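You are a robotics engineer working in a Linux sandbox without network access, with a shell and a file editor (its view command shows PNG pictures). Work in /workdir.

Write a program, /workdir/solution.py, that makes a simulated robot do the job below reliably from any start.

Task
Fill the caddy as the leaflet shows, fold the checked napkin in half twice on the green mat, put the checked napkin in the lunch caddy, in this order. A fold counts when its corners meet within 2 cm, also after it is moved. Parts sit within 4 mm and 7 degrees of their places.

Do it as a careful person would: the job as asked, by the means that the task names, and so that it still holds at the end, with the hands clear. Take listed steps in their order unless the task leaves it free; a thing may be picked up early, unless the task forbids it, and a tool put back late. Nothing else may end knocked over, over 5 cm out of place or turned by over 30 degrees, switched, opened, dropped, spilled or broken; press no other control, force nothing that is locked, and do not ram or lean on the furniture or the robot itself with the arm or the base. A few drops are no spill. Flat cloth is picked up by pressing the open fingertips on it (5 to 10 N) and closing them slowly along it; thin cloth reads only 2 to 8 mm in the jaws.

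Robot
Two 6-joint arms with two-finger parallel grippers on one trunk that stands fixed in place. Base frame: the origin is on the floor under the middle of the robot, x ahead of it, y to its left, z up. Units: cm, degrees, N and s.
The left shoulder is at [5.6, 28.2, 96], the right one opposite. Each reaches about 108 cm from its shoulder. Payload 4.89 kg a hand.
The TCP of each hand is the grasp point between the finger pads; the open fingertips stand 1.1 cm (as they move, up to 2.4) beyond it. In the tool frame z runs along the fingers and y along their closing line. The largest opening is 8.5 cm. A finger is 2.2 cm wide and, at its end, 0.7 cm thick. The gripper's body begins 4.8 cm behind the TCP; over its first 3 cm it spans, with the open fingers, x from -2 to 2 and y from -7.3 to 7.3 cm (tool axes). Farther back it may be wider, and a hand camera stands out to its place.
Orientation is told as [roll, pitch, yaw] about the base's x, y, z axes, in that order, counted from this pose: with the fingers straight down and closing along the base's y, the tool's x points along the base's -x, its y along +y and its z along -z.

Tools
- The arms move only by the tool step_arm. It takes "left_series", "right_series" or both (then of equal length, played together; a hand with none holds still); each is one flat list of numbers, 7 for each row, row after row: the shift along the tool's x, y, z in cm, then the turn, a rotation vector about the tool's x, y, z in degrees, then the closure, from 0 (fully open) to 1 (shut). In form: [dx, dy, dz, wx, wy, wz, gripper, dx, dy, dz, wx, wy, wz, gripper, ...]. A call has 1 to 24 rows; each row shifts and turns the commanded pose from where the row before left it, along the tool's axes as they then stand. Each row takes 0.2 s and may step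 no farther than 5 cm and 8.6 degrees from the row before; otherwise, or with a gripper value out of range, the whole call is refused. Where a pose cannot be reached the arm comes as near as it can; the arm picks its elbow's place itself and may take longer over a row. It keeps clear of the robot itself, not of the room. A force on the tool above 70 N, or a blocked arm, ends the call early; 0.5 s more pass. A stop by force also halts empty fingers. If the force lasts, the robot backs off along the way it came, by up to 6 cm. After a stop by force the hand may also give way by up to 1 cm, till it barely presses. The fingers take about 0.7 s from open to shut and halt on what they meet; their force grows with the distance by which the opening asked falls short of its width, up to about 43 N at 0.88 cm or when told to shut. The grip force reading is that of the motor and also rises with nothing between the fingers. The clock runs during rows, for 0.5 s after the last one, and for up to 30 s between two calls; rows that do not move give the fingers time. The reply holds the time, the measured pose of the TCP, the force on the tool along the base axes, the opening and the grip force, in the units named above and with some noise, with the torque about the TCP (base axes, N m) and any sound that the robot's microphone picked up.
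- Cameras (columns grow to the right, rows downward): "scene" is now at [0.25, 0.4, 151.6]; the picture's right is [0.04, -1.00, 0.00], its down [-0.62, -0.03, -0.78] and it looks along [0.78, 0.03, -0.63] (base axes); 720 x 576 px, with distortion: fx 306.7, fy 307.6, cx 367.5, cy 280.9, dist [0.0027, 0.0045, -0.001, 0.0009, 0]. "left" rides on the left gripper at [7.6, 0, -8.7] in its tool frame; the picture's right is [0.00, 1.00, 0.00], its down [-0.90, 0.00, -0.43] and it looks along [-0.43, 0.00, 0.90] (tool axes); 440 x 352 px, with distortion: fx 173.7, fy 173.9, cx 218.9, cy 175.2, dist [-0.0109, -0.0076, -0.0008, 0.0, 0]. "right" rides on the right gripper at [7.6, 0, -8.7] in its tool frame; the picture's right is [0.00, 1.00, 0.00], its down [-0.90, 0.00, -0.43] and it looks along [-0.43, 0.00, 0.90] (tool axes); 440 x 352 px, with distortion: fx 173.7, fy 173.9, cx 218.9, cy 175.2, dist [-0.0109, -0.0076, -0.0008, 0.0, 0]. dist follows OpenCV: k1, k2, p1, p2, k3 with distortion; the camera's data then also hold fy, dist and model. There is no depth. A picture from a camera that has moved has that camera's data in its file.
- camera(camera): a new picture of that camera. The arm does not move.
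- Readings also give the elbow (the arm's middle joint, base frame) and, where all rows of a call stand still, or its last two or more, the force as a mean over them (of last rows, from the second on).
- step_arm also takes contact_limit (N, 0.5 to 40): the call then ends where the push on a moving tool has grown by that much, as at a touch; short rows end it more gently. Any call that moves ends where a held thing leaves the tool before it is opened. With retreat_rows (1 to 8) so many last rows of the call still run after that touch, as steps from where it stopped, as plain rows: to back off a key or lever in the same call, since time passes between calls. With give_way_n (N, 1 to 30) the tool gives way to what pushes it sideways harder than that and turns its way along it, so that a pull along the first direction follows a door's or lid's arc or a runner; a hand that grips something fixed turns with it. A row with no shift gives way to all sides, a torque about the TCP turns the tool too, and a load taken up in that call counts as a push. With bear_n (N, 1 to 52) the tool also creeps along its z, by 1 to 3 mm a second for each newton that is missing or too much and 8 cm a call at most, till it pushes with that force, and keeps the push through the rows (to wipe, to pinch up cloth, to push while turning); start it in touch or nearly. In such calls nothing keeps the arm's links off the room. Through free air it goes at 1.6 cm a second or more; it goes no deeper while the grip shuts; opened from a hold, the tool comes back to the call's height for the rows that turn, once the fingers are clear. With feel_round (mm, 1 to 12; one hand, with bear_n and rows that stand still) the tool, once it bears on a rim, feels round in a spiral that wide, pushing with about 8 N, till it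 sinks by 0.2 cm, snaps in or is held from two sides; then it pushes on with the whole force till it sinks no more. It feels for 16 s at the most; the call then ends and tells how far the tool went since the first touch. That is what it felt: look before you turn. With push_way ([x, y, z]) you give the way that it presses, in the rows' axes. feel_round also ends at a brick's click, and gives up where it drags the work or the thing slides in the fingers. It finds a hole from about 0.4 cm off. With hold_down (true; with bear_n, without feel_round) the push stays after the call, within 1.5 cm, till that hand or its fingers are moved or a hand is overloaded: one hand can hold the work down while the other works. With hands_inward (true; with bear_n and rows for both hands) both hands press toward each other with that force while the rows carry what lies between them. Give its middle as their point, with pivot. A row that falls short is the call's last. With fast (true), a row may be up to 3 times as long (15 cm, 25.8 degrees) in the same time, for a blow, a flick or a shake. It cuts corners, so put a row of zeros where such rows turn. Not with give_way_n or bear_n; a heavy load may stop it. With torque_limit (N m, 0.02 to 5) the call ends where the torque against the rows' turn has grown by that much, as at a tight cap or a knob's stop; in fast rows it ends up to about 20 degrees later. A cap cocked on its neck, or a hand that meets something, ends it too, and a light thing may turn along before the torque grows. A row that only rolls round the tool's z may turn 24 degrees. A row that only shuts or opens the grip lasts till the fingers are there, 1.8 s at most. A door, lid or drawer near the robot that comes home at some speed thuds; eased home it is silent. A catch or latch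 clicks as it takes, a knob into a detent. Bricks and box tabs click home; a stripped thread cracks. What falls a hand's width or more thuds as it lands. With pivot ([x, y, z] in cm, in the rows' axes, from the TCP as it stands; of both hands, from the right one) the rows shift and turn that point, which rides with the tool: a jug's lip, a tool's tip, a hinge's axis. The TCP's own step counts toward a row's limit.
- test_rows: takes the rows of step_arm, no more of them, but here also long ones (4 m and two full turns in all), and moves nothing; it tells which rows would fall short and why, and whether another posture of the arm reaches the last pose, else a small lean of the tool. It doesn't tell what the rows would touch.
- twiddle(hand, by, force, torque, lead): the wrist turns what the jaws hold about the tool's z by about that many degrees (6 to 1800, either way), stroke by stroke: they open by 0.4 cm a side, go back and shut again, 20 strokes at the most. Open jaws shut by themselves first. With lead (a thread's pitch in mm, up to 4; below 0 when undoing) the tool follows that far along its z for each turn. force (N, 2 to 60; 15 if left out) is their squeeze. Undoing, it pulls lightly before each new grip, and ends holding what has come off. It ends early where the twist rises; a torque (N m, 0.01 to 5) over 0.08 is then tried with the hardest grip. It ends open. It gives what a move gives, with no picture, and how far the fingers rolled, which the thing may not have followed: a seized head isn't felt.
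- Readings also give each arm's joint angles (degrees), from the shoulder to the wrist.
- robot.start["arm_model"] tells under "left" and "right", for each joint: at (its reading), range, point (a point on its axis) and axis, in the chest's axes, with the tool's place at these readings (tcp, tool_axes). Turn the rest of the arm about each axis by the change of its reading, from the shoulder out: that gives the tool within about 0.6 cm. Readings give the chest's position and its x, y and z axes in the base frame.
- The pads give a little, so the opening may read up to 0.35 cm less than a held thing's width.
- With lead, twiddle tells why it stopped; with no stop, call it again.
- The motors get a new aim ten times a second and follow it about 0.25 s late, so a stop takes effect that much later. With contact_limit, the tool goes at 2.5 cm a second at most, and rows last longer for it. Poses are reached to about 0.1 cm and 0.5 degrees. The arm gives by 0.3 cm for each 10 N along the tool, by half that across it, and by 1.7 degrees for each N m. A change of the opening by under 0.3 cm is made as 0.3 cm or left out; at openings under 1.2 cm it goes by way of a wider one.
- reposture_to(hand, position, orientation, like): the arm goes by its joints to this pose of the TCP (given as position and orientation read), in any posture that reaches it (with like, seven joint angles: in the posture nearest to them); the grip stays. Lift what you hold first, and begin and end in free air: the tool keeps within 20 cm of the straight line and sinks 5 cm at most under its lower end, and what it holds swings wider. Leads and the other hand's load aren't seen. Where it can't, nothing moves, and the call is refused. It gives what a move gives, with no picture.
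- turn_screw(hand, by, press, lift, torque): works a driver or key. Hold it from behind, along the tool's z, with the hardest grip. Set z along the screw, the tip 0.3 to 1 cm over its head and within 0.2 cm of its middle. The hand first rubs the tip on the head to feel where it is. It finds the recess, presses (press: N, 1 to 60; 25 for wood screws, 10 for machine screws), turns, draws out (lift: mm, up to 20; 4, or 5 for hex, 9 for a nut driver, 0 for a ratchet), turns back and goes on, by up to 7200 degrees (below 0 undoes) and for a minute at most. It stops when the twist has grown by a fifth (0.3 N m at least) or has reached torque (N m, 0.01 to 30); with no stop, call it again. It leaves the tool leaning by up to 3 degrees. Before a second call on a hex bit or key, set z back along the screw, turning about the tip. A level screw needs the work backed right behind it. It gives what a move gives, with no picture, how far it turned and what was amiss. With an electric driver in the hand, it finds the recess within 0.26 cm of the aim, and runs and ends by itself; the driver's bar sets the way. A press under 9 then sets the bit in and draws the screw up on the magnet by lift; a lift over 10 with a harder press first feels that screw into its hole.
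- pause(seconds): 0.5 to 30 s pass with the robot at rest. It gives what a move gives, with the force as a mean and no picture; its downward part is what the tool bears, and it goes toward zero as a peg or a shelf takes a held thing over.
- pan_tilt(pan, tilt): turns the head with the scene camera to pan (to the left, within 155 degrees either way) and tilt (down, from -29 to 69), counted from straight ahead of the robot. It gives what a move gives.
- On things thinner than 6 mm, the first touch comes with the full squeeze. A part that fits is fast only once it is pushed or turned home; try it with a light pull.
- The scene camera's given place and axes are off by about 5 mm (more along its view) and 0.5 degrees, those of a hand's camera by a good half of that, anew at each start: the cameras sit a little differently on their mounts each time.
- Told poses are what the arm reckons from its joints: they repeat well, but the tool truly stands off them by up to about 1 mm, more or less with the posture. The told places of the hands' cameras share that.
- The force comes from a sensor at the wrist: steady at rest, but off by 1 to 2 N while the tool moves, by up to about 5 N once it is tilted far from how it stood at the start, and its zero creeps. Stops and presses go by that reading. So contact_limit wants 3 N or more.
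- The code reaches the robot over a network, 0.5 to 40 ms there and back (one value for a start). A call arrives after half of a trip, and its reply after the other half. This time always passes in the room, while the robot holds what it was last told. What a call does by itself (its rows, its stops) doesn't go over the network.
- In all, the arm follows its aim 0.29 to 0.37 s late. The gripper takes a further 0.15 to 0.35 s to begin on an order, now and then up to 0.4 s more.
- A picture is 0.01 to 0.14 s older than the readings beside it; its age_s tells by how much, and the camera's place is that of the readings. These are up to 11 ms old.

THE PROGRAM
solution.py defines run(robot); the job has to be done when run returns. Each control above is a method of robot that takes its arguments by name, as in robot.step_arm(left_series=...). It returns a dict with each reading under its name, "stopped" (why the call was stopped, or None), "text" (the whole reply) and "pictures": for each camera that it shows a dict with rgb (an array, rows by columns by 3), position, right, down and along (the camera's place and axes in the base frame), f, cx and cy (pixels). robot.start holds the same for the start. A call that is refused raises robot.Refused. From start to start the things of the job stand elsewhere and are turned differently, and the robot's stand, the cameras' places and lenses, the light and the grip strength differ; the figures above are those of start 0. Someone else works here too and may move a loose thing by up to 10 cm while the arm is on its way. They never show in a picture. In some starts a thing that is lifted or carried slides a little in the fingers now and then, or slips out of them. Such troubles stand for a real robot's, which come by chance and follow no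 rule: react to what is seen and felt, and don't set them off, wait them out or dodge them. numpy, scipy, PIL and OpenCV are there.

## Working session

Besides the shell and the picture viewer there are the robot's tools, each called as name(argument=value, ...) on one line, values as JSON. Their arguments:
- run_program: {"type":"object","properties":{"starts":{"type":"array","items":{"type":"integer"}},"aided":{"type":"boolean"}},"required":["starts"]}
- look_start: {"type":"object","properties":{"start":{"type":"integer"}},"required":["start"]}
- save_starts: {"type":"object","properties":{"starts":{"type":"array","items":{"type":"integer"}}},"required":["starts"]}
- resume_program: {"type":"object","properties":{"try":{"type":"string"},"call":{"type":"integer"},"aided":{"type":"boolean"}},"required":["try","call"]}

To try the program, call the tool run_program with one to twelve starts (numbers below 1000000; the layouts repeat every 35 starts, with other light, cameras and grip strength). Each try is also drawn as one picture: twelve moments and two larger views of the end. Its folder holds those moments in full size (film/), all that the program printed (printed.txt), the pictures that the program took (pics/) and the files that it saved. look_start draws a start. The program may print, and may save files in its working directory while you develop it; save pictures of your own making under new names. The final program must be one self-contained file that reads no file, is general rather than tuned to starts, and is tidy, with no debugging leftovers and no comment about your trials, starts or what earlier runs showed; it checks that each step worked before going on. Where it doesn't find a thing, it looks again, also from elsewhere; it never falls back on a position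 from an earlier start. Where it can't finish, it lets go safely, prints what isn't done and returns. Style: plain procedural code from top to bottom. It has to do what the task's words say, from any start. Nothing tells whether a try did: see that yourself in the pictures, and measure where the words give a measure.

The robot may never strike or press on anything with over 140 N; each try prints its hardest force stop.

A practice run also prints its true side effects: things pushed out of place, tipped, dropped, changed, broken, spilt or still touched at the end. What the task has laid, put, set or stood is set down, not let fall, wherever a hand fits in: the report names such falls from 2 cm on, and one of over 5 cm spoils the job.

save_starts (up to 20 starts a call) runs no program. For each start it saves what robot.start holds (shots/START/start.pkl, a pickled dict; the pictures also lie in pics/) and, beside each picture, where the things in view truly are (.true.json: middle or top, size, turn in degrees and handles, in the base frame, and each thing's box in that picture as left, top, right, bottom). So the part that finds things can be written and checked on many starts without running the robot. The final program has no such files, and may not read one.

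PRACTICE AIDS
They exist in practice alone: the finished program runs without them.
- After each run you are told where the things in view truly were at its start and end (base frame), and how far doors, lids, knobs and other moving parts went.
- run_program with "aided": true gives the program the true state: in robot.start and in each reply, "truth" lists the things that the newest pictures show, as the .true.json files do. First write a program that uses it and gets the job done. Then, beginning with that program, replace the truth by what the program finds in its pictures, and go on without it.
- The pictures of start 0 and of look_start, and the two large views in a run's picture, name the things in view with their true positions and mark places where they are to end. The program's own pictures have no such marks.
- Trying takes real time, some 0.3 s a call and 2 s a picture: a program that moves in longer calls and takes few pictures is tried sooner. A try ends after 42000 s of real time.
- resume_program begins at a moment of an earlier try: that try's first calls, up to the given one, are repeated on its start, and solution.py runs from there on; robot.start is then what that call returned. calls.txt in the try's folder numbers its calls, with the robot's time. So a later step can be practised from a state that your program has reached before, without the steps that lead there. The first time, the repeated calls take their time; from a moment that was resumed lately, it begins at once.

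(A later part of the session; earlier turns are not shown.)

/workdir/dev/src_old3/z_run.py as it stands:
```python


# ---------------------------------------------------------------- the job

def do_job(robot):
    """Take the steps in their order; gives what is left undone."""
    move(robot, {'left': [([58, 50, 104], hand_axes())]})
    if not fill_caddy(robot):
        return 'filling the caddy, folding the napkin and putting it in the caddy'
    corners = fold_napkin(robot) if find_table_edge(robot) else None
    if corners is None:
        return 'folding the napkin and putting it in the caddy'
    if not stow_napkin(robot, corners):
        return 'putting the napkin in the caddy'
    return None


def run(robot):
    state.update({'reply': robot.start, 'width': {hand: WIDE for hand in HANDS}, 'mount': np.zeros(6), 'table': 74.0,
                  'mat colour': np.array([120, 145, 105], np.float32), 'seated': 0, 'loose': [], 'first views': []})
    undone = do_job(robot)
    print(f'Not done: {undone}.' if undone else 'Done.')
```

```bash
cd /workdir; ls; cat src/a_head.py src/b_motion.py
```

```text
__pycache__
dev
pics
runs
shots
solution.py
src
start0
"""Fill the lunch caddy, fold the checked napkin twice and lay it in the caddy's tray.

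Lengths are in cm, angles in degrees, places in the robot's base frame unless said otherwise.
"""
import functools
import itertools

import cv2
import numpy as np
from scipy.ndimage import gaussian_filter1d
from scipy.optimize import least_squares
from scipy.spatial.transform import Rotation

UP = np.array([0.0, 0.0, 1.0])
FINGERS_DOWN = np.diag([-1.0, 1.0, -1.0])
HANDS = ('left', 'right')
ARM_BASE = {'left': np.array([6.0, 42.0, 96.0]), 'right': np.array([6.0, -42.0, 96.0])}
WIDE = 8.5

# The caddy in its own frame: origin on the mat under its middle, x toward the end with the holes.
CADDY_HALF = np.array([17.5, 11.3])
RIM, BLOCK_TOP, FLOOR = 4.0, 2.9, 0.6
BLOCK_FRONT = 4.12
TRAY = list(itertools.product((0.8 - CADDY_HALF[0], BLOCK_FRONT), (0.8 - CADDY_HALF[1], CADDY_HALF[1] - 0.8)))
HOLES = {'left cup': (14.0, 7.38, 2.82), 'middle cup': (14.0, 0.0, 2.82), 'oil': (14.0, -7.38, 2.12),
         'salt': (7.92, 8.08, 1.68), 'pepper': (7.92, 2.69, 1.68), 'dill': (7.92, -2.69, 1.68),
         'matches': (7.92, -8.08, 1.68)}

# The right hand's place, in that frame, its tilt and its heading for a picture of the whole caddy.
OVERVIEW = ((-6, 0, 28), 5, 0)

# The leaflet's steps: what goes into which hole, and how high its foot then stands.
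LEAFLET = [('cup', 'left cup', FLOOR), ('cup', 'middle cup', FLOOR),
           ('cup', 'left cup', FLOOR + 4.1), ('cup', 'middle cup', FLOOR + 4.1), ('oil', 'oil', FLOOR),
           ('salt', 'salt', FLOOR), ('pepper', 'pepper', FLOOR), ('dill', 'dill', FLOOR),
           ('matches', 'matches', FLOOR)]

# Parts are round. hold: height of the grasp point over the foot; seam: height at which a cap or lid begins;
# sides: (from, to, radius); patches: (height, radius, colour); rings: (height, radius, from, to, whence) of edges,
# in degrees round from the side in view, that show to a camera between two heights along the part.
ALWAYS, ABOVE, BESIDE, BELOW = (-np.inf, np.inf), (8, np.inf), (-np.inf, 8), (-np.inf, -1)
SHAKER = dict(radius=1.56, height=6.7, hold=5.6, seam=5.4, sides=[(0.5, 5.2, 1.52), (5.7, 6.3, 1.52)],
              rings=[(0.03, 1.48, 6, 66, ALWAYS), (5.46, 1.56, 6, 66, ALWAYS), (6.58, 1.46, 100, 174, ABOVE),
                     (6.58, 1.46, 6, 66, BESIDE), (0.03, 1.48, 100, 174, BELOW)])
PARTS = {
    'cup': dict(radius=2.68, height=5.0, hold=4.9, sides=[(1.2, 4.4, 2.66)],
                rings=[(0.0, 2.27, 4, 36, ALWAYS), (4.75, 2.7, 6, 66, ALWAYS), (4.91, 2.34, 6, 66, ABOVE),
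                       (4.92, 2.36, 100, 174, ABOVE), (4.95, 2.68, 70, 130, ABOVE),
                       (0.9, 2.66, 6, 66, BESIDE), (0.0, 2.27, 100, 174, BELOW)],
                patches=[(1.8, 2.68, 'blue'), (3.0, 2.68, 'blue'), (4.1, 2.68, 'blue'), (5.0, 1.2, 'blue')]),
    'oil': dict(radius=2.0, height=9.7, hold=6.6, sides=[(0.6, 6.3, 1.97), (8.8, 9.5, 1.02)],
                rings=[(0.08, 1.93, 6, 66, ALWAYS), (8.51, 0.98, 10, 60, ALWAYS), (9.68, 0.96, 105, 170, ABOVE),
                       (9.68, 0.96, 10, 60, BESIDE), (0.08, 1.93, 100, 174, BELOW)],
                patches=[(1.2, 2.0, 'yellow'), (2.6, 2.0, 'yellow'), (7.1, 1.7, 'yellow'), (9.7, 0.3, 'red')]),
    'matches': dict(radius=1.6, height=7.6, hold=6.6, seam=6.0, sides=[(0.5, 5.8, 1.52), (6.3, 7.3, 1.63)],
                    rings=[(0.02, 1.5, 6, 66, ALWAYS), (7.48, 1.57, 100, 174, ABOVE),
                           (7.48, 1.57, 6, 66, BESIDE), (0.02, 1.5, 100, 174, BELOW)],
                    patches=[(1.0, 1.56, 'orange'), (2.0, 1.56, 'orange'), (3.1, 1.56, 'orange'),
                             (6.7, 1.65, 'orange')]),
    **{kind: dict(SHAKER, patches=[(0.9, 1.56, colour), (1.8, 1.56, colour), (2.7, 1.56, colour), (6.6, 0.7, 'grey')])
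       for kind, colour in (('salt', 'grey'), ('pepper', 'black'), ('dill', 'green'))}}

# The napkin's side; how far it hangs over the table's edge to be taken; how far in from its corners it is held.
NAPKIN, OVERHANG, INSET = 30.0, 2.2, 1.5

# Colours, each a line through shades: log of red/green, blue/green and brightness, against the mat's.
COLOURS = {'mat': ((0, 0, -0.8), (0, 0, 0.3)),
           'wood': ((0.25, -0.04, 0.45), (0.55, -0.35, 0.0)),
           'red': ((0.6, 0.17, 0.1), (1.3, 0.05, -0.5)),
           'grey': ((0.15, 0.09, -0.5), (0.25, 0.2, 0.7)),
           'blue': ((-0.05, 0.17, -0.8), (-0.1, 0.85, -1.6), (-0.2, 0.7, -0.4), (0.38, 0.35, -0.9)),
           'black': ((0.07, -0.05, -2.2), (0.07, -0.05, -1.2), (0.25, 0.21, -0.6), (0.43, 0.0, -1.4)),
           'green': ((-0.13, -0.17, -0.9), (-0.3, -0.45, -1.2), (-0.14, -0.24, -0.2)),
           'yellow': ((0.1, -0.25, -0.8), (0.45, -1.3, -0.5), (0.28, -0.5, 0.3)),
           'orange': ((0.68, -0.3, -0.8), (1.05, -0.8, -0.6), (0.68, -0.2, 0.1))}

# Parts mirror the ground they rest on, so in the tray their colours are told against its wood.
TRAY_COLOURS = {'mat': ((-0.4, 0.15, -0.1), (-0.4, 0.15, 0.1)),
                'wood': ((-0.12, 0.2, 0.4), (0.03, -0.03, 0.0), (0.1, -0.2, -0.55)),
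                'red': ((0.3, 0.35, -0.1), (0.9, 0.2, -0.8)),
                'grey': ((-0.03, 0.13, -0.6), (-0.15, 0.33, -0.1), (-0.3, 0.5, 0.5)),
                'blue': ((0.03, 0.3, -0.7), (-0.15, 0.75, -0.65), (-0.7, 0.9, -0.3), (-0.5, 1.0, -1.6)),
                'black': ((0.18, -0.3, -1.7), (0.08, -0.08, -1.15), (-0.15, 0.2, -1.4), (-0.25, 0.44, -0.6)),
                'green': ((-0.13, -0.3, -1.1), (-0.5, -0.35, -1.1), (-0.62, 0.05, -0.25)),
                'yellow': ((0.02, -0.45, -0.4), (0.05, -1.2, -0.8), (-0.15, -0.5, 0.1)),
                'orange': ((0.62, -0.95, -1.2), (0.4, -0.4, -0.5), (0.28, -0.08, 0.05))}

state = {}


class GiveUp(Exception):
    """The job can't be carried on safely."""


# ---------------------------------------------------------------- moving the arms

def unit(vector):
    return np.asarray(vector, float) / np.linalg.norm(vector)


def turned(axis, angle):
    return Rotation.from_rotvec(np.asarray(axis, float) * angle, degrees=True).as_matrix()


def bearing(vector):
    return float(np.degrees(np.arctan2(vector[1], vector[0])))


def hand_axes(tilt=0.0, heading=0.0):
    """Tool axes with the fingers leaning by tilt toward heading and closing across that heading."""
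    return Rotation.from_euler('yz', [-tilt, heading], degrees=True).as_matrix() @ FINGERS_DOWN


def reading(hand, name):
    return state['reply'][f'{hand}_{name}']


def measured(hand):
    axes = Rotation.from_euler('xyz', reading(hand, 'orientation'), degrees=True).as_matrix() @ FINGERS_DOWN
    return np.array(reading(hand, 'position'), float), axes


def tip_depth(width):
    """How far the fingertips stand beyond the grasp point at this opening."""
    return np.sqrt(5.75 ** 2 - (width / 2 - 0.57) ** 2) - 3.3


def forearm_end(hand, position, axes):
    """Where a pose puts the end of the forearm, seen from the upper arm's root; and the normal of the arm's plane."""
    wrist = position - 24.2 * axes[:, 2] - ARM_BASE[hand]
    offset = 13.4 if hand == 'right' else -13.4
    swing = np.arctan2(wrist[1], wrist[0]) - np.arcsin(offset / max(np.hypot(*wrist[:2]), 14))
    normal = np.array([-np.sin(swing), np.cos(swing), 0])
    return wrist - offset * normal - 10 * unit(np.cross(axes[:, 2], normal)), normal


def spare_reach(hand, position, axes):
    """The length of arm that a pose leaves unused."""
    return 81.7 - np.linalg.norm(forearm_end(hand, position, axes)[0])


def comfortable(position, axes, rise):
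    """Whether the right hand can take a pose and rise from it, its wrist well bent and clear of the things below."""
    end, normal = forearm_end('right', position, axes)
    return (min(spare_reach('right', position + way, axes) for way in (0, rise)) > 0.8
            and abs(axes[:, 2] @ normal) < 0.75 and ARM_BASE['right'][2] + end[2] > state['table'] + 14)


def within_reach(hand, position, axes):
    """The pose, drawn back toward the arm's base as far as is needed to reach it."""
    position = np.array(position, float)
    inward = unit((ARM_BASE[hand] - position) * [1, 1, 0])
    while spare_reach(hand, position, axes) < 1.0:
        position = position + 0.5 * inward
    return position, axes


def viewing_pose(hand, spot, distance, way=(-0.17, 0)):
    """The most upright pose within reach from which a hand's camera sees a spot on the mat, that way off the tool."""
    for tilt in range(0, 46, 3):
        axes = hand_axes(tilt, bearing(spot - ARM_BASE[hand][:2]))
        position, ray = [*spot, state['table']] - axes @ [7.6, 0, -8.7], axes @ unit([*way, 1])
        position = position - ray * max(distance, (position[2] - state['table'] - 14) / ray[2])
        if spare_reach(hand, position, axes) > 1.5:
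            break
    return position, axes


@functools.cache
def hand_balls(width):
    """Balls (x, y, z, radius in the tool frame) that cover the gripper and, last, its wrist and camera."""
    h, tip = width / 2, tip_depth(width)
    half = [(x, h + r, tip - back, r) for x in (-0.8, 0, 0.8)
            for back, r in ((0.3, 0.37), (1.0, 0.42), (1.8, 0.5), (2.6, 0.58), (3.4, 0.68))]
    half += [(x, h + 0.8, tip - 4.5, 0.7) for x in (-1.3, 0, 1.3)]
    half += [(x, h + 1.7, tip - 4.4, 0.7) for x in (-0.6, 0.6)]
    half += [(x, y, z, 0.75) for x in (-0.6, 0.6) for y, z in np.linspace((h + 2.5, tip - 5.1), (6.2, -7.8), 5)]
    half += [(x, y, z, 0.7) for x in (-1.3, 1.3) for y, z in np.linspace((h + 0.8, tip - 4.5), (1.3, -7.7), 5)]
    body = [(0, 0, -7, 2.2), (0, 0, -10, 4.1), (0, 0, -14, 4.2), (0, 0, -19, 4.6), (8.2, 0, -10, 2.4), (5, 0, -11, 1.3)]
    return np.array(half + [(x, -y, z, r) for x, y, z, r in half] + body)


def underside(axes, width):
    """How far the hand reaches below its grasp point."""
    balls = hand_balls(width)
    return (balls[:, 3] - balls[:, :3] @ axes[2]).max()


def clearance(position, axes, width, posts):
    """The least gap between the hand and upright cylinders (x, y, radius, top)."""
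    balls = hand_balls(width)
    centres = position + balls[:, :3] @ axes.T
    posts = np.array(posts, float).reshape(-1, 4)
    beside = np.linalg.norm(centres[:, None, :2] - posts[:, :2], axis=2) - posts[:, 2]
    above = centres[:, None, 2] - posts[:, 3]
    gap = np.hypot(np.maximum(beside, 0), np.maximum(above, 0)) + np.minimum(np.maximum(beside, above), 0)
    return (gap - balls[:, 3:]).min(initial=99.0)


def play(robot, ways, **options):
    """Run ways (hand: list of position, axes, opening) together; returns why they were stopped, or None."""
    last = {hand: measured(hand) for hand in ways}
    for first in range(0, len(next(iter(ways.values()))), 24):
        series = {}
        for hand, way in ways.items():
            rows = []
            for position, axes, width in way[first:first + 24]:
                here, here_axes = last[hand]
                rows += [*here_axes.T @ (position - here),
                         *Rotation.from_matrix(here_axes.T @ axes).as_rotvec(degrees=True), 1 - width / WIDE]
                last[hand], state['width'][hand] = (position, axes), width
            series[f'{hand}_series'] = [float(number) for number in rows]
        state['reply'] = robot.step_arm(**series, **options)
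        stop = state['reply']['stopped']
        if stop and 'as much as was asked' not in stop: log('STOP', stop)  #DBG
        if stop and ('passed its limit' in stop or 'blocked' in stop):
            raise GiveUp('an arm has run into something')
        for hand in ways:  #DBG
            if not stop and 'bear_n' not in options and np.linalg.norm(measured(hand)[0] - last[hand][0]) > 0.5: log('STRAYED', hand, measured(hand)[0] - last[hand][0], [l for l in state['reply']['text'].split('\n') if ': [' not in l and len(l) > 40])  #DBG
        if stop or any(np.linalg.norm(measured(hand)[0] - last[hand][0]) > 3 for hand in ways):
            return stop or 'a row fell short'
    return None


def move(robot, routes, step=3.5, width=None, rest=1, **options):
    """Take each hand through its poses (hand: list of position, axes), all hands reaching theirs together."""
    ways = {hand: [] for hand in routes}
    last = {hand: measured(hand) for hand in routes}
    for poses in zip(*routes.values()):
        changes = {hand: (np.asarray(position, float) - last[hand][0],
                          Rotation.from_matrix(last[hand][1].T @ axes).as_rotvec(degrees=True))
                   for hand, (position, axes) in zip(routes, poses)}
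        rows = max(max(np.linalg.norm(offset) / step, np.linalg.norm(turn) / 7.5) for offset, turn in changes.values())
        for hand, (offset, turn) in changes.items():
            position, axes = last[hand]
            opening = state['width'][hand] if width is None else width
            ways[hand] += [(position + offset * share, axes @ turned(turn, share), opening)
                           for share in np.linspace(0, 1, int(rows) + 2)[1:]]
            last[hand] = ways[hand][-1][:2]
    return play(robot, {hand: way + way[-1:] * rest for hand, way in ways.items()}, **options)


def shift(robot, hands, offset, **options):
    """Move the hands by an offset without turning them."""
    return move(robot, {hand: [(measured(hand)[0] + offset, measured(hand)[1])] for hand in hands}, **options)


def set_jaws(robot, hands, widths, **options):
    return play(robot, {hand: [(*measured(hand), width) for width in widths] for hand in hands}, **options)


def travel(robot, hand, position, axes, width=None, height=15.0):
    """Go to a pose with an empty hand, at a height over the mat that clears everything on it."""
    here, here_axes = measured(hand)
    position, axes = within_reach(hand, position, axes)
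    height += state['table']
    if here[2] < height - 1:
        move(robot, {hand: [within_reach(hand, [*here[:2], height], here_axes)]}, step=3.0, rest=0)
    route = [within_reach(hand, [*position[:2], height], axes)] if position[2] < height - 1 else []
    move(robot, {hand: route + [(position, axes)]}, step=4.0, width=width, rest=2)
    if np.linalg.norm(measured(hand)[0] - position) > 0.5:
        move(robot, {hand: [(position, axes)]})
```

```bash
cd /workdir; cat src/e_napkin.py src/z_run.py; cat dev/mk.sh dev/ev.sh dev/t32.py
```

```text
# ---------------------------------------------------------------- seeing the napkin

def from_above(pic, image, grid):
    """An image of the picture's size, resampled on a level grid; zero where the picture shows nothing."""
    pixels = project(pic, grid).astype(np.float32)
    return cv2.remap(np.asarray(image * pic['free'], np.float32), pixels[..., 0], pixels[..., 1], cv2.INTER_LINEAR)


def cloth_border(pic, low, high, height=0.15):
    """The border of the checked cloth within a stretch of the mat: its points, and which are in free view; or None."""
    pitch = 0.15
    grid = table_grid(low, high, pitch, height)
    red, white = (from_above(pic, pic['colours'][name], grid) for name in ('red', 'grey'))
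    mask = (red + white * cv2.dilate((red > 0.5).astype(np.uint8), np.ones((25, 25))) > 0.5).astype(np.uint8)
    brush = cv2.getStructuringElement(cv2.MORPH_ELLIPSE, (5, 5))
    mask = cv2.morphologyEx(cv2.morphologyEx(mask, cv2.MORPH_CLOSE, brush), cv2.MORPH_OPEN, brush)
    labels = cv2.connectedComponents(mask)[1]
    redness = np.bincount(labels.ravel(), (red * mask).ravel())
    if redness.max() * pitch ** 2 < 15:
        return None
    patch = (labels == redness.argmax()).astype(np.uint8)
    columns, rows = max(cv2.findContours(patch, cv2.RETR_EXTERNAL, cv2.CHAIN_APPROX_NONE)[0], key=len)[:, 0].T
    in_view = cv2.erode(from_above(pic, 1, grid), np.ones((7, 7)))[rows, columns] > 0.99
    return grid[rows, columns, :2].astype(np.float32), in_view


def napkin_in(pic):
    """The outline of the napkin on the mat, with its corners counter-clockwise from the near right one; or None."""
    border = cloth_border(pic, (state['edge'] + 0.6, caddy_side() - 8), state['caddy'][:2] + [42, 72])
    if border is None:
        return None
    points, in_view = border
    corners = cv2.boxPoints(cv2.minAreaRect(points)).astype(float)
    corners = corners[np.argsort([bearing(corner - corners.mean(0)) for corner in corners])]
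    for reach in (2.0, 1.0, 0.5):
        lines = []
        for first, second in zip(corners, np.roll(corners, -1, 0)):
            along, length = unit(second - first), np.linalg.norm(second - first)
            ahead, aside = (points - first) @ along, (points - first) @ [along[1], -along[0]]
            near = in_view & (np.abs(aside) < reach) & (ahead > 1) & (ahead < length - 1)
            if near.sum() > 25:
                along, first = cv2.fitLine(points[near], cv2.DIST_L1, 0, 0.01, 0.01).reshape(2, 2)
            lines.append([along[1], -along[0], along[1] * first[0] - along[0] * first[1]])
        lines = np.array(lines)
        corners = np.array([np.linalg.lstsq(lines[[k - 1, k], :2], lines[[k - 1, k], 2], rcond=None)[0] for k in range(4)])
    stray = [abs(cv2.pointPolygonTest(corners.astype(np.float32), point.tolist(), True)) for point in points[in_view]]
    return dict(corners=corners, seen=in_view.mean(), stray=np.percentile(stray + [0], 97),
                overhangs=np.sum(points[:, 0] < state['edge'] + 0.9) > 30)


def size_of(corners):
    """How deep and how wide an outline is."""
    return np.linalg.norm(np.roll(corners, -1, 0) - corners, axis=1).reshape(2, 2).mean(0)


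def corners_if(napkin, depth, width):
    """The corners, with those beyond the table's edge, if the napkin lies flat and has this size; or None."""
    if napkin is None or napkin['stray'] > 1.5:
        return None
    corners = napkin['corners'].copy()
    if napkin['overhangs'] and size_of(corners)[0] < depth:
        corners[[0, 3]] = corners[[1, 2]] - depth * unit(corners[1] + corners[2] - corners[0] - corners[3])
    return corners if np.abs(size_of(corners) - [depth, width]).max() < 1.8 else None


def lies_there(pic, corners):
    """Whether the picture shows the napkin's checks inside each side of an outline that it has a good view of."""
    inward = np.array([unit(corners.mean(0) - corner) for corner in corners])
    sides = np.hstack([np.linspace(inner, np.roll(inner, -1, 0), 30, axis=1)
                       for inner in (corners + 1.8 * inward, corners + 3.9 * inward)])
    points = np.dstack([sides, np.full(sides.shape[:2], state['table'] + 0.2)])
    pixels, rays = project(pic, points), pic['position'] - points
    seen = pick(pic['free'], pixels) * (rays[..., 2] > 0.35 * np.linalg.norm(rays, axis=-1))
    red = (pick(pic['colours']['red'], pixels) * seen).sum(1)
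    log('lies there', red / np.maximum(seen.sum(1), 1), seen.sum(1))  #DBG
    return bool(np.all((seen.sum(1) < 20) | (red > 0.15 * seen.sum(1))))


def far_corner(pic, expected):
    """The far right corner of the cloth on the mat, looked for near a place; that place if it doesn't show."""
    border = cloth_border(pic, expected - [7, 3], expected + [9, 12], 0.0)
    if border is None:
        return expected
    x, y = border[0][border[1]].T
    far, right = (x > x.max() - 1) & (y < y.min() + 7), (y < y.min() + 1) & (x > x.max() - 5)
    log('far corner', np.median(x[far]), np.median(y[right]), far.sum(), right.sum())  #DBG
    return np.array([np.median(x[far]), np.median(y[right])]) if far.sum() > 25 and right.sum() > 15 else expected


def caddy_side():
    """How far to the left the caddy reaches."""
    return on_caddy([(x * CADDY_HALF[0], CADDY_HALF[1], 0) for x in (-1, 1)])[:, 1].max()


def stand_by(robot, hand):
    """Take an empty hand up and out of the other one's way and view."""
    place, heading = ((-14, 62, 22), -60) if hand == 'left' else ((-20, -6, 22), 50)
    travel(robot, hand, on_caddy(place), hand_axes(0, heading), WIDE)


def look_at_napkin(robot, hand, spot, distance=38.0):
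    """The napkin's outline, looked for at a spot and then around it till it is wholly in view; or None."""
    stand_by(robot, 'left' if hand == 'right' else 'right')
    napkin = None
    for offset in ((0, 0), (0, 0), (-10, -15), (5, 15), (0, 0)):
        aim = napkin['corners'].mean(0) if napkin else spot + offset
        travel(robot, hand, *viewing_pose(hand, aim, distance), WIDE)
        napkin = napkin_in(take(robot, hand))
        log('napkin', napkin and [size_of(napkin['corners'])] + [napkin[key] for key in ('seen', 'stray', 'overhangs')], napkin and napkin['corners'].round(1).tolist())  #DBG
        if napkin and napkin['seen'] > 0.85:
            break
        distance += 4
    return napkin


# ---------------------------------------------------------------- handling the napkin

def tip_pose(tip, axes, width=0.0):
    """The hand's pose that has the middle of its fingertips at a place."""
    return np.asarray(tip, float) - axes[:, 2] * tip_depth(width), axes


def leaning(hand, lean):
    """Tool axes with the fingers closing ahead, pointing ahead by lean and a little toward the other hand."""
    return turned([0, 1, 0], -lean) @ hand_axes(8, -90 if hand == 'left' else 90)


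def find_table_edge(robot):
    """See where the mat begins, left of the caddy, and feel for the table's edge before it; True once found."""
    y = caddy_side() + 5
    travel(robot, 'right', *viewing_pose('right', np.array([state['caddy'][0] - 18, y + 6]), 36), WIDE)
    pic = take(robot)
    grid = table_grid((state['caddy'][0] - 40, y), (state['caddy'][0], y + 14), 0.2)
    green = from_above(pic, pic['colours']['mat'], grid).sum(1) / np.maximum(from_above(pic, 1, grid).sum(1), 10)
    mat_edge = grid[np.argmax(gaussian_filter1d(green, 2) > 0.5), 0, 0]
    axes = turned([0, 1, 0], -65) @ hand_axes(0, 90)
    travel(robot, 'right', *tip_pose([mat_edge - 8, y, state['table'] + 12], axes), 0)
    move(robot, {'right': [tip_pose([mat_edge - 4, y, state['table'] - 1.2], axes)]}, step=1.0, contact_limit=8)
    touched = shift(robot, ['right'], [5, 0, 0], step=0.2, rest=0, contact_limit=4)
    state['edge'] = (measured('right')[0] + axes[:, 2] * tip_depth(0))[0]
    log('mat edge', mat_edge, 'table edge', state['edge'], state['caddy'][0] - 22.3)  #DBG
    shift(robot, ['right'], [-4, 0, 0])
    return touched is not None and -3.5 < state['edge'] - mat_edge < 0.5


def drag(robot, corners, stations):
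    """Press the left fingertips on the cloth at the first station (x, y, heading) and slide it through the others."""
    for tilt in (0, 10, 20, 30):
        poses = [tip_pose([x, y, state['table'] + 1.0], hand_axes(tilt, heading), WIDE) for x, y, heading in stations]
        if spare_reach('left', poses[0][0] + UP * 9, poses[0][1]) > 1:
            break
    stand_by(robot, 'right')
    travel(robot, 'left', poses[0][0] + UP * 9, poses[0][1], WIDE, 10)
    if not lies_there(take(robot, 'left'), corners):
        return
    move(robot, {'left': poses[:1]}, step=2.0)
    shift(robot, ['left'], UP * -1.8, step=0.25, rest=0, contact_limit=4)
    set_jaws(robot, ['left'], [WIDE] * 3, bear_n=8)
    log('pressed', reading('left', 'position'), reading('left', 'force'))  #DBG
    for position, axes in poses[1:]:
        move(robot, {'left': [([*position[:2], measured('left')[0][2]], axes)]}, step=1.5, bear_n=8)
    shift(robot, ['left'], UP * 6, step=2.0, rest=0)


def bring_to_edge(robot, corners, quarters):
    """Turn the napkin clockwise by quarters and slide it till its near side hangs over; gives its corners, or None."""
    size = np.maximum(np.round(size_of(corners) / (NAPKIN / 2)), 1) * NAPKIN / 2
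    depth, width = np.roll(size, quarters)
    radius = np.hypot(depth, width) / 2
    goal = np.array([state['edge'] - OVERHANG + depth / 2, caddy_side() + 10 + width / 3])
    for _ in range(5):
        centre = corners.mean(0)
        skew = bearing(corners[1] + corners[2] - corners[0] - corners[3])
        if not quarters and abs(centre[0] - goal[0]) + abs(np.radians(skew)) * width / 2 < 0.65 and abs(centre[1] - goal[1]) < 1.5:
            return corners
        if quarters:
            pivot = (state['edge'] + radius + 1, caddy_side() + radius + 3.5)
            headings = np.linspace(90 * quarters - 90, -90, 3)
            stations = [(*centre, headings[0] + skew), *[(*pivot, heading) for heading in headings], (*goal, -90)]
        else:
            back = depth / 4 * np.clip((centre[0] - goal[0]) / 5, 0, 1)
            stations = [(*centre - back * turned(UP, skew)[:2, 0], skew), (*goal - [back, 0], 0)]
        drag(robot, corners, stations)
        napkin = look_at_napkin(robot, 'right', goal)
        if napkin and napkin['overhangs']:
            quarters = 0
        corners = corners_if(napkin, *(size if quarters else (depth, width)))
        if corners is None:
            break
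    return None


def sweep(robot, spots, stations, **options):
    """Take both hands' fingertips through stations (ahead of their spots, height, lean); True if they hold cloth."""
    move(robot, {hand: [tip_pose([spot[0] + ahead, spot[1], state['table'] + height], leaning(hand, lean))
                        for ahead, height, lean in stations] for hand, spot in spots.items()}, **options)
    return all(reading(hand, 'grip_width') > 0.06 for hand in HANDS)


def scooping(hand, spot, ahead, height, width):
    """The pose and opening that have a hand's lower fingertip so far ahead of its spot and so high over the mat."""
    axes = leaning(hand, 52)
    lower = np.array([spot[0] + ahead, spot[1], state['table'] + height])
    return (*tip_pose(lower + axes[:, 1] * np.sign(axes[2, 1]) * width / 2, axes, width), width)


def put_back(robot, spots, stations=()):
    """Lay what the hands still hold back at the table's edge, and draw the fingers out from under it."""
    log('PUT BACK', [reading(hand, 'grip_width') for hand in HANDS]); peek(robot)  #DBG
    for station in (*stations, (-2, 4, 50), (0, 0.3, 52)):
        sweep(robot, spots, [station], step=1.2)
    stations = [*np.linspace((0, 0, 1.5), (0, -2, 5), 5), *np.linspace((0, -2, 5), (-5, -2, 5), 4)]
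    for _ in range(2):
        if not play(robot, {hand: [scooping(hand, spots[hand], *station) for station in stations] for hand in HANDS}):
            break
    shift(robot, HANDS, UP * 12)


def take_edge(robot, corners):
    """Take the overhanging side by its faces, near both corners; gives the fingertips' spots, or None."""
    bite = state['edge'] - 0.45 - corners[[0, 3], 0].max()
    spots = {'right': corners[0] + [bite, INSET], 'left': corners[3] + [bite, -INSET]}
    for hand in ('right', 'left'):
        travel(robot, hand, *scooping(hand, spots[hand], -3, 6, 6), 10)
    if not lies_there(take(robot), corners):
        return None
    for leg in ([(-3, -1.3)], [(-1.8, -2.6), (0, -2.6)]):
        move(robot, {hand: [scooping(hand, spots[hand], *place, 6)[:2] for place in leg] for hand in HANDS}, step=1.2)
    peek(robot, 'right')  #DBG
    stations = [*np.linspace((0, -2.6, 6), (0, 0, 4), 5), *np.linspace((0, 0, 4), (0, 0, 1.4), 5), *[(0, 0, 0)] * 4]
    play(robot, {hand: [scooping(hand, spots[hand], *station) for station in stations] for hand in HANDS})
    note(robot, 'taken')  #DBG
    if sweep(robot, spots, [(0, 3, 50)], step=1.2, rest=0):
        return spots
    put_back(robot, spots)
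    return None


def halve(robot, corners, thickness):
    """Lift the overhanging side and lay it on the far one, which stays on the mat."""
    spots = take_edge(robot, corners)
    if spots is None:
        return
    bite = spots['right'][0] - corners[0][0] + 0.35
    hang = NAPKIN / 2 - bite
    if not sweep(robot, spots, [(-1.5, hang, 25)], step=1.2, rest=2):
        return put_back(robot, spots)
    note(robot, 'lifted')  #DBG
    corner = far_corner(take(robot), corners[1] - [9.5, 0])
    ends = {hand: corner + spot - spots['right'] + [-bite, INSET - 0.2] for hand, spot in spots.items()}
    if not sweep(robot, ends, [(-hang, hang, 15), (-5, 5.5, 0)], step=1.2, rest=2):
        return put_back(robot, spots, [(2, hang, 20)])
    note(robot, 'over')  #DBG
    drift = far_corner(take(robot), corner) - corner
    ends = {hand: end + drift for hand, end in ends.items()}
    for lean in (-12, -8, -4, 0, 4):
        if spare_reach('right', *tip_pose([*ends['right'], state['table']], leaning('right', lean))) > 0.8:
            break
    log('lean', lean, 'bite', bite)  #DBG
    sweep(robot, ends, [(0, 0.6 + thickness, lean)], step=1.0)
    note(robot, 'down')  #DBG
    set_jaws(robot, HANDS, [1.8, 1.8])
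    note(robot, 'open')  #DBG
    sweep(robot, ends, [(1.5, 3 + thickness, lean + 4), (2.5, 8, lean + 10)], step=1.0)
    note(robot, 'FOLDED')  #DBG


def fold_napkin(robot):
    """Fold the napkin in half twice; gives its corners then, or None."""
    napkin = look_at_napkin(robot, 'left', state['caddy'][:2] + [10, 38])
    half = NAPKIN / 2
    for _ in range(6):
        for size, quarters, thickness in (((NAPKIN, NAPKIN), 0, 0.4), ((half, NAPKIN), 1, 0.8), ((NAPKIN, half), 0, 0.8)):
            corners = corners_if(napkin, *size)
            if corners is not None:
                break
        else:
            return None
        corners = bring_to_edge(robot, corners, quarters)
        if corners is not None:
            halve(robot, corners, thickness)
        napkin = look_at_napkin(robot, 'right', np.array([state['edge'] + 12, caddy_side() + 18]), 34)
        corners = corners_if(napkin, half, half)
        if corners is not None and not napkin['overhangs']:
            return corners
    return None


def lay_in_tray(robot, corners):
    """Take the folded napkin by its overhanging side, let it hang, and lay it in the tray from the far end."""
    spots = take_edge(robot, corners)
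    if spots is None:
        return
    hang = NAPKIN / 2 - OVERHANG
    high = hang + RIM + 2
    if not sweep(robot, spots, [(2.5, high, 20)], step=1.2, rest=2):
        return put_back(robot, spots)
    note(robot, 'lifted')  #DBG
    track_caddy(take(robot), seated_bodies())
    middle = np.mean(list(spots.values()), axis=0)
    ends = {hand: on_caddy([-10.8, spot[1] - middle[1], 0])[:2] for hand, spot in spots.items()}
    if not sweep(robot, ends, [(hang, high, 20)], step=2.0, rest=2):
        return put_back(robot, spots, [(hang, high, 20), (hang, hang + 0.6, 20)])
    note(robot, 'over')  #DBG
    sweep(robot, ends, [(hang, hang + FLOOR + 0.6, 20), (hang - 4, hang + FLOOR - 2, 22), (0, FLOOR + 1.3, 23)], step=1.2)
    note(robot, 'down')  #DBG
    set_jaws(robot, HANDS, [1.5, 1.5])
    sweep(robot, ends, [(-1.8, FLOOR + 3.2, 18), (-2.5, 10, 15)], step=1.0)
    note(robot, 'STOWED')  #DBG


def napkin_in_tray(robot):
    """Whether the napkin is seen to lie flat in the caddy's tray."""
    stand_by(robot, 'left')
    travel(robot, 'right', *viewing_pose('right', on_caddy([-6, 0, 0])[:2], 30), WIDE)
    pic = take(robot)
    track_caddy(pic, seated_bodies())
    tray = on_caddy([(x, y, 0) for x, y in TRAY])[:, :2]
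    border = cloth_border(pic, tray.min(0), tray.max(0), FLOOR + 1.2)
    log('in tray', border and cv2.contourArea(border[0]))  #DBG
    return border is not None and cv2.contourArea(border[0]) > 0.75 * (NAPKIN / 2) ** 2


def stow_napkin(robot, corners):
    """Put the folded napkin in the caddy, held by the side where all its layers end; True once it lies there."""
    quarters = 2
    for _ in range(3):
        corners = bring_to_edge(robot, corners, quarters)
        if corners is None:
            break
        lay_in_tray(robot, corners)
        if napkin_in_tray(robot):
            return True
        corners, quarters = corners_if(look_at_napkin(robot, 'right', corners.mean(0)), NAPKIN / 2, NAPKIN / 2), 0
        if corners is None:
            break
    return False


# ---------------------------------------------------------------- the job

def let_go(robot):
    """Set down whatever the hands still hold, and raise them clear."""
    for hand in HANDS:
        width = reading(hand, 'grip_width')
        if width > 0.06 and reading(hand, 'gripper_force') > 5:
            shift(robot, [hand], UP * (state['table'] + 3 - measured(hand)[0][2]), step=0.5, rest=0, contact_limit=4)
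            set_jaws(robot, [hand], [min(width + 1.5, WIDE)] * 2)
        position, axes = measured(hand)
        if position[2] < state['table'] + 12:
            move(robot, {hand: [within_reach(hand, [*position[:2], state['table'] + 17], axes)]}, step=2.0)


def do_job(robot, undone):
    """Take the steps in their order, and strike each one off the list once it is seen to have worked."""
    move(robot, {'left': [([58, 50, 104], hand_axes())]})
    if not fill_caddy(robot):
        return
    undone.pop(0)
    corners = fold_napkin(robot) if find_table_edge(robot) else None
    if corners is None:
        return
    undone.pop(0)
    if stow_napkin(robot, corners):
        undone.pop(0)


def run(robot):
    state.update({'reply': robot.start, 'width': {hand: WIDE for hand in HANDS}, 'mount': np.zeros(6), 'table': 74.0,
                  'mat colour': np.array([120, 145, 105], np.float32), 'caddy': None, 'seated': 0, 'loose': [],
                  'first views': []})
    undone = ['filling the caddy', 'folding the napkin', 'putting the napkin in the caddy']
    try:
        do_job(robot, undone)
    except (robot.Refused, GiveUp) as trouble:
        print(f'Stopped: {trouble}')
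    let_go(robot)
    print(f'Not done: {", ".join(undone)}.' if undone else 'Done.')
#!/bin/bash
# mk.sh dev [extra files] | final
cd /workdir
if [ "$1" = final ]; then cat src/[a-z]_*.py | grep -v '#DBG' > solution.py; else shift; cat src/[a-z]_*.py "$@" dev/hooks.py > solution.py; fi
python -m py_compile solution.py && wc -l solution.py
#!/bin/bash
for d in "$@"; do echo "== $d $(tail -1 $d/printed.txt)"; grep -E 'STOP|STRAYED.*\(.+\)|RETRY|HEARD|SET ASIDE|OTHER|PUT BACK|END' $d/log.txt | cut -c1-150; done
import sys,re,glob,pickle,os,numpy as np
np.set_printoptions(precision=1,suppress=True,linewidth=200,sign=' ',floatmode='fixed')
def corners(f):
    d=pickle.load(open(f,'rb'))
    for t in d['truth']:
        if t['name']=='checked napkin' and 'own_corners' in t: return np.array(t['own_corners'])
def stages(run):
    fs={int(os.path.basename(f)[1:-4]):f for f in glob.glob(run+'/c*.pkl')}
    ev=[(int(l.split()[0]),l.split()[2]) for l in open(run+'/log.txt') if len(l.split())>2 and l.split()[2] in ('taken','down','open','FOLDED','STOWED','lifted','over')]
    return [(tag,corners(fs[min(k for k in fs if k>n)])) for n,tag in ev]
if __name__=='__main__':
    rows={}
    for run in sys.argv[1:]:
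        st=stages(run); tags=[t for t,_ in st]
        if tags.count('FOLDED')!=2: print(run,'odd',tags); continue
        get=lambda tag,k:[c for t,c in st if t==tag][k]
        r={}
        for name,c in (('1down',get('down',0)),('1fold',get('FOLDED',0))): r[name]=np.r_[(c[0]-c[3])[:2],(c[1]-c[2])[:2]]
        for name,c in (('2down',get('down',1)),('2fold',get('FOLDED',1))): r[name]=np.r_[(c[1]-c[0])[:2],(c[2]-c[3])[:2],(c[0]-c[3])[:2],(c[1]-c[2])[:2]]
        for name,c in (('3taken',get('taken',2)),('3stowed',get('STOWED',0))): r[name]=np.r_[(c[1]-c[0])[:2],(c[2]-c[3])[:2],(c[0]-c[3])[:2],(c[1]-c[2])[:2],max(np.linalg.norm(a-b) for a in c for b in c)]
        for k in r: rows.setdefault(k,[]).append(r[k])
        print(run[-3:],r['1fold'],r['2fold'],r['3stowed'])
    np.set_printoptions(precision=2)
    for k in rows: print(k,'mean',np.mean(rows[k],0),'sd',np.std(rows[k],0))
```

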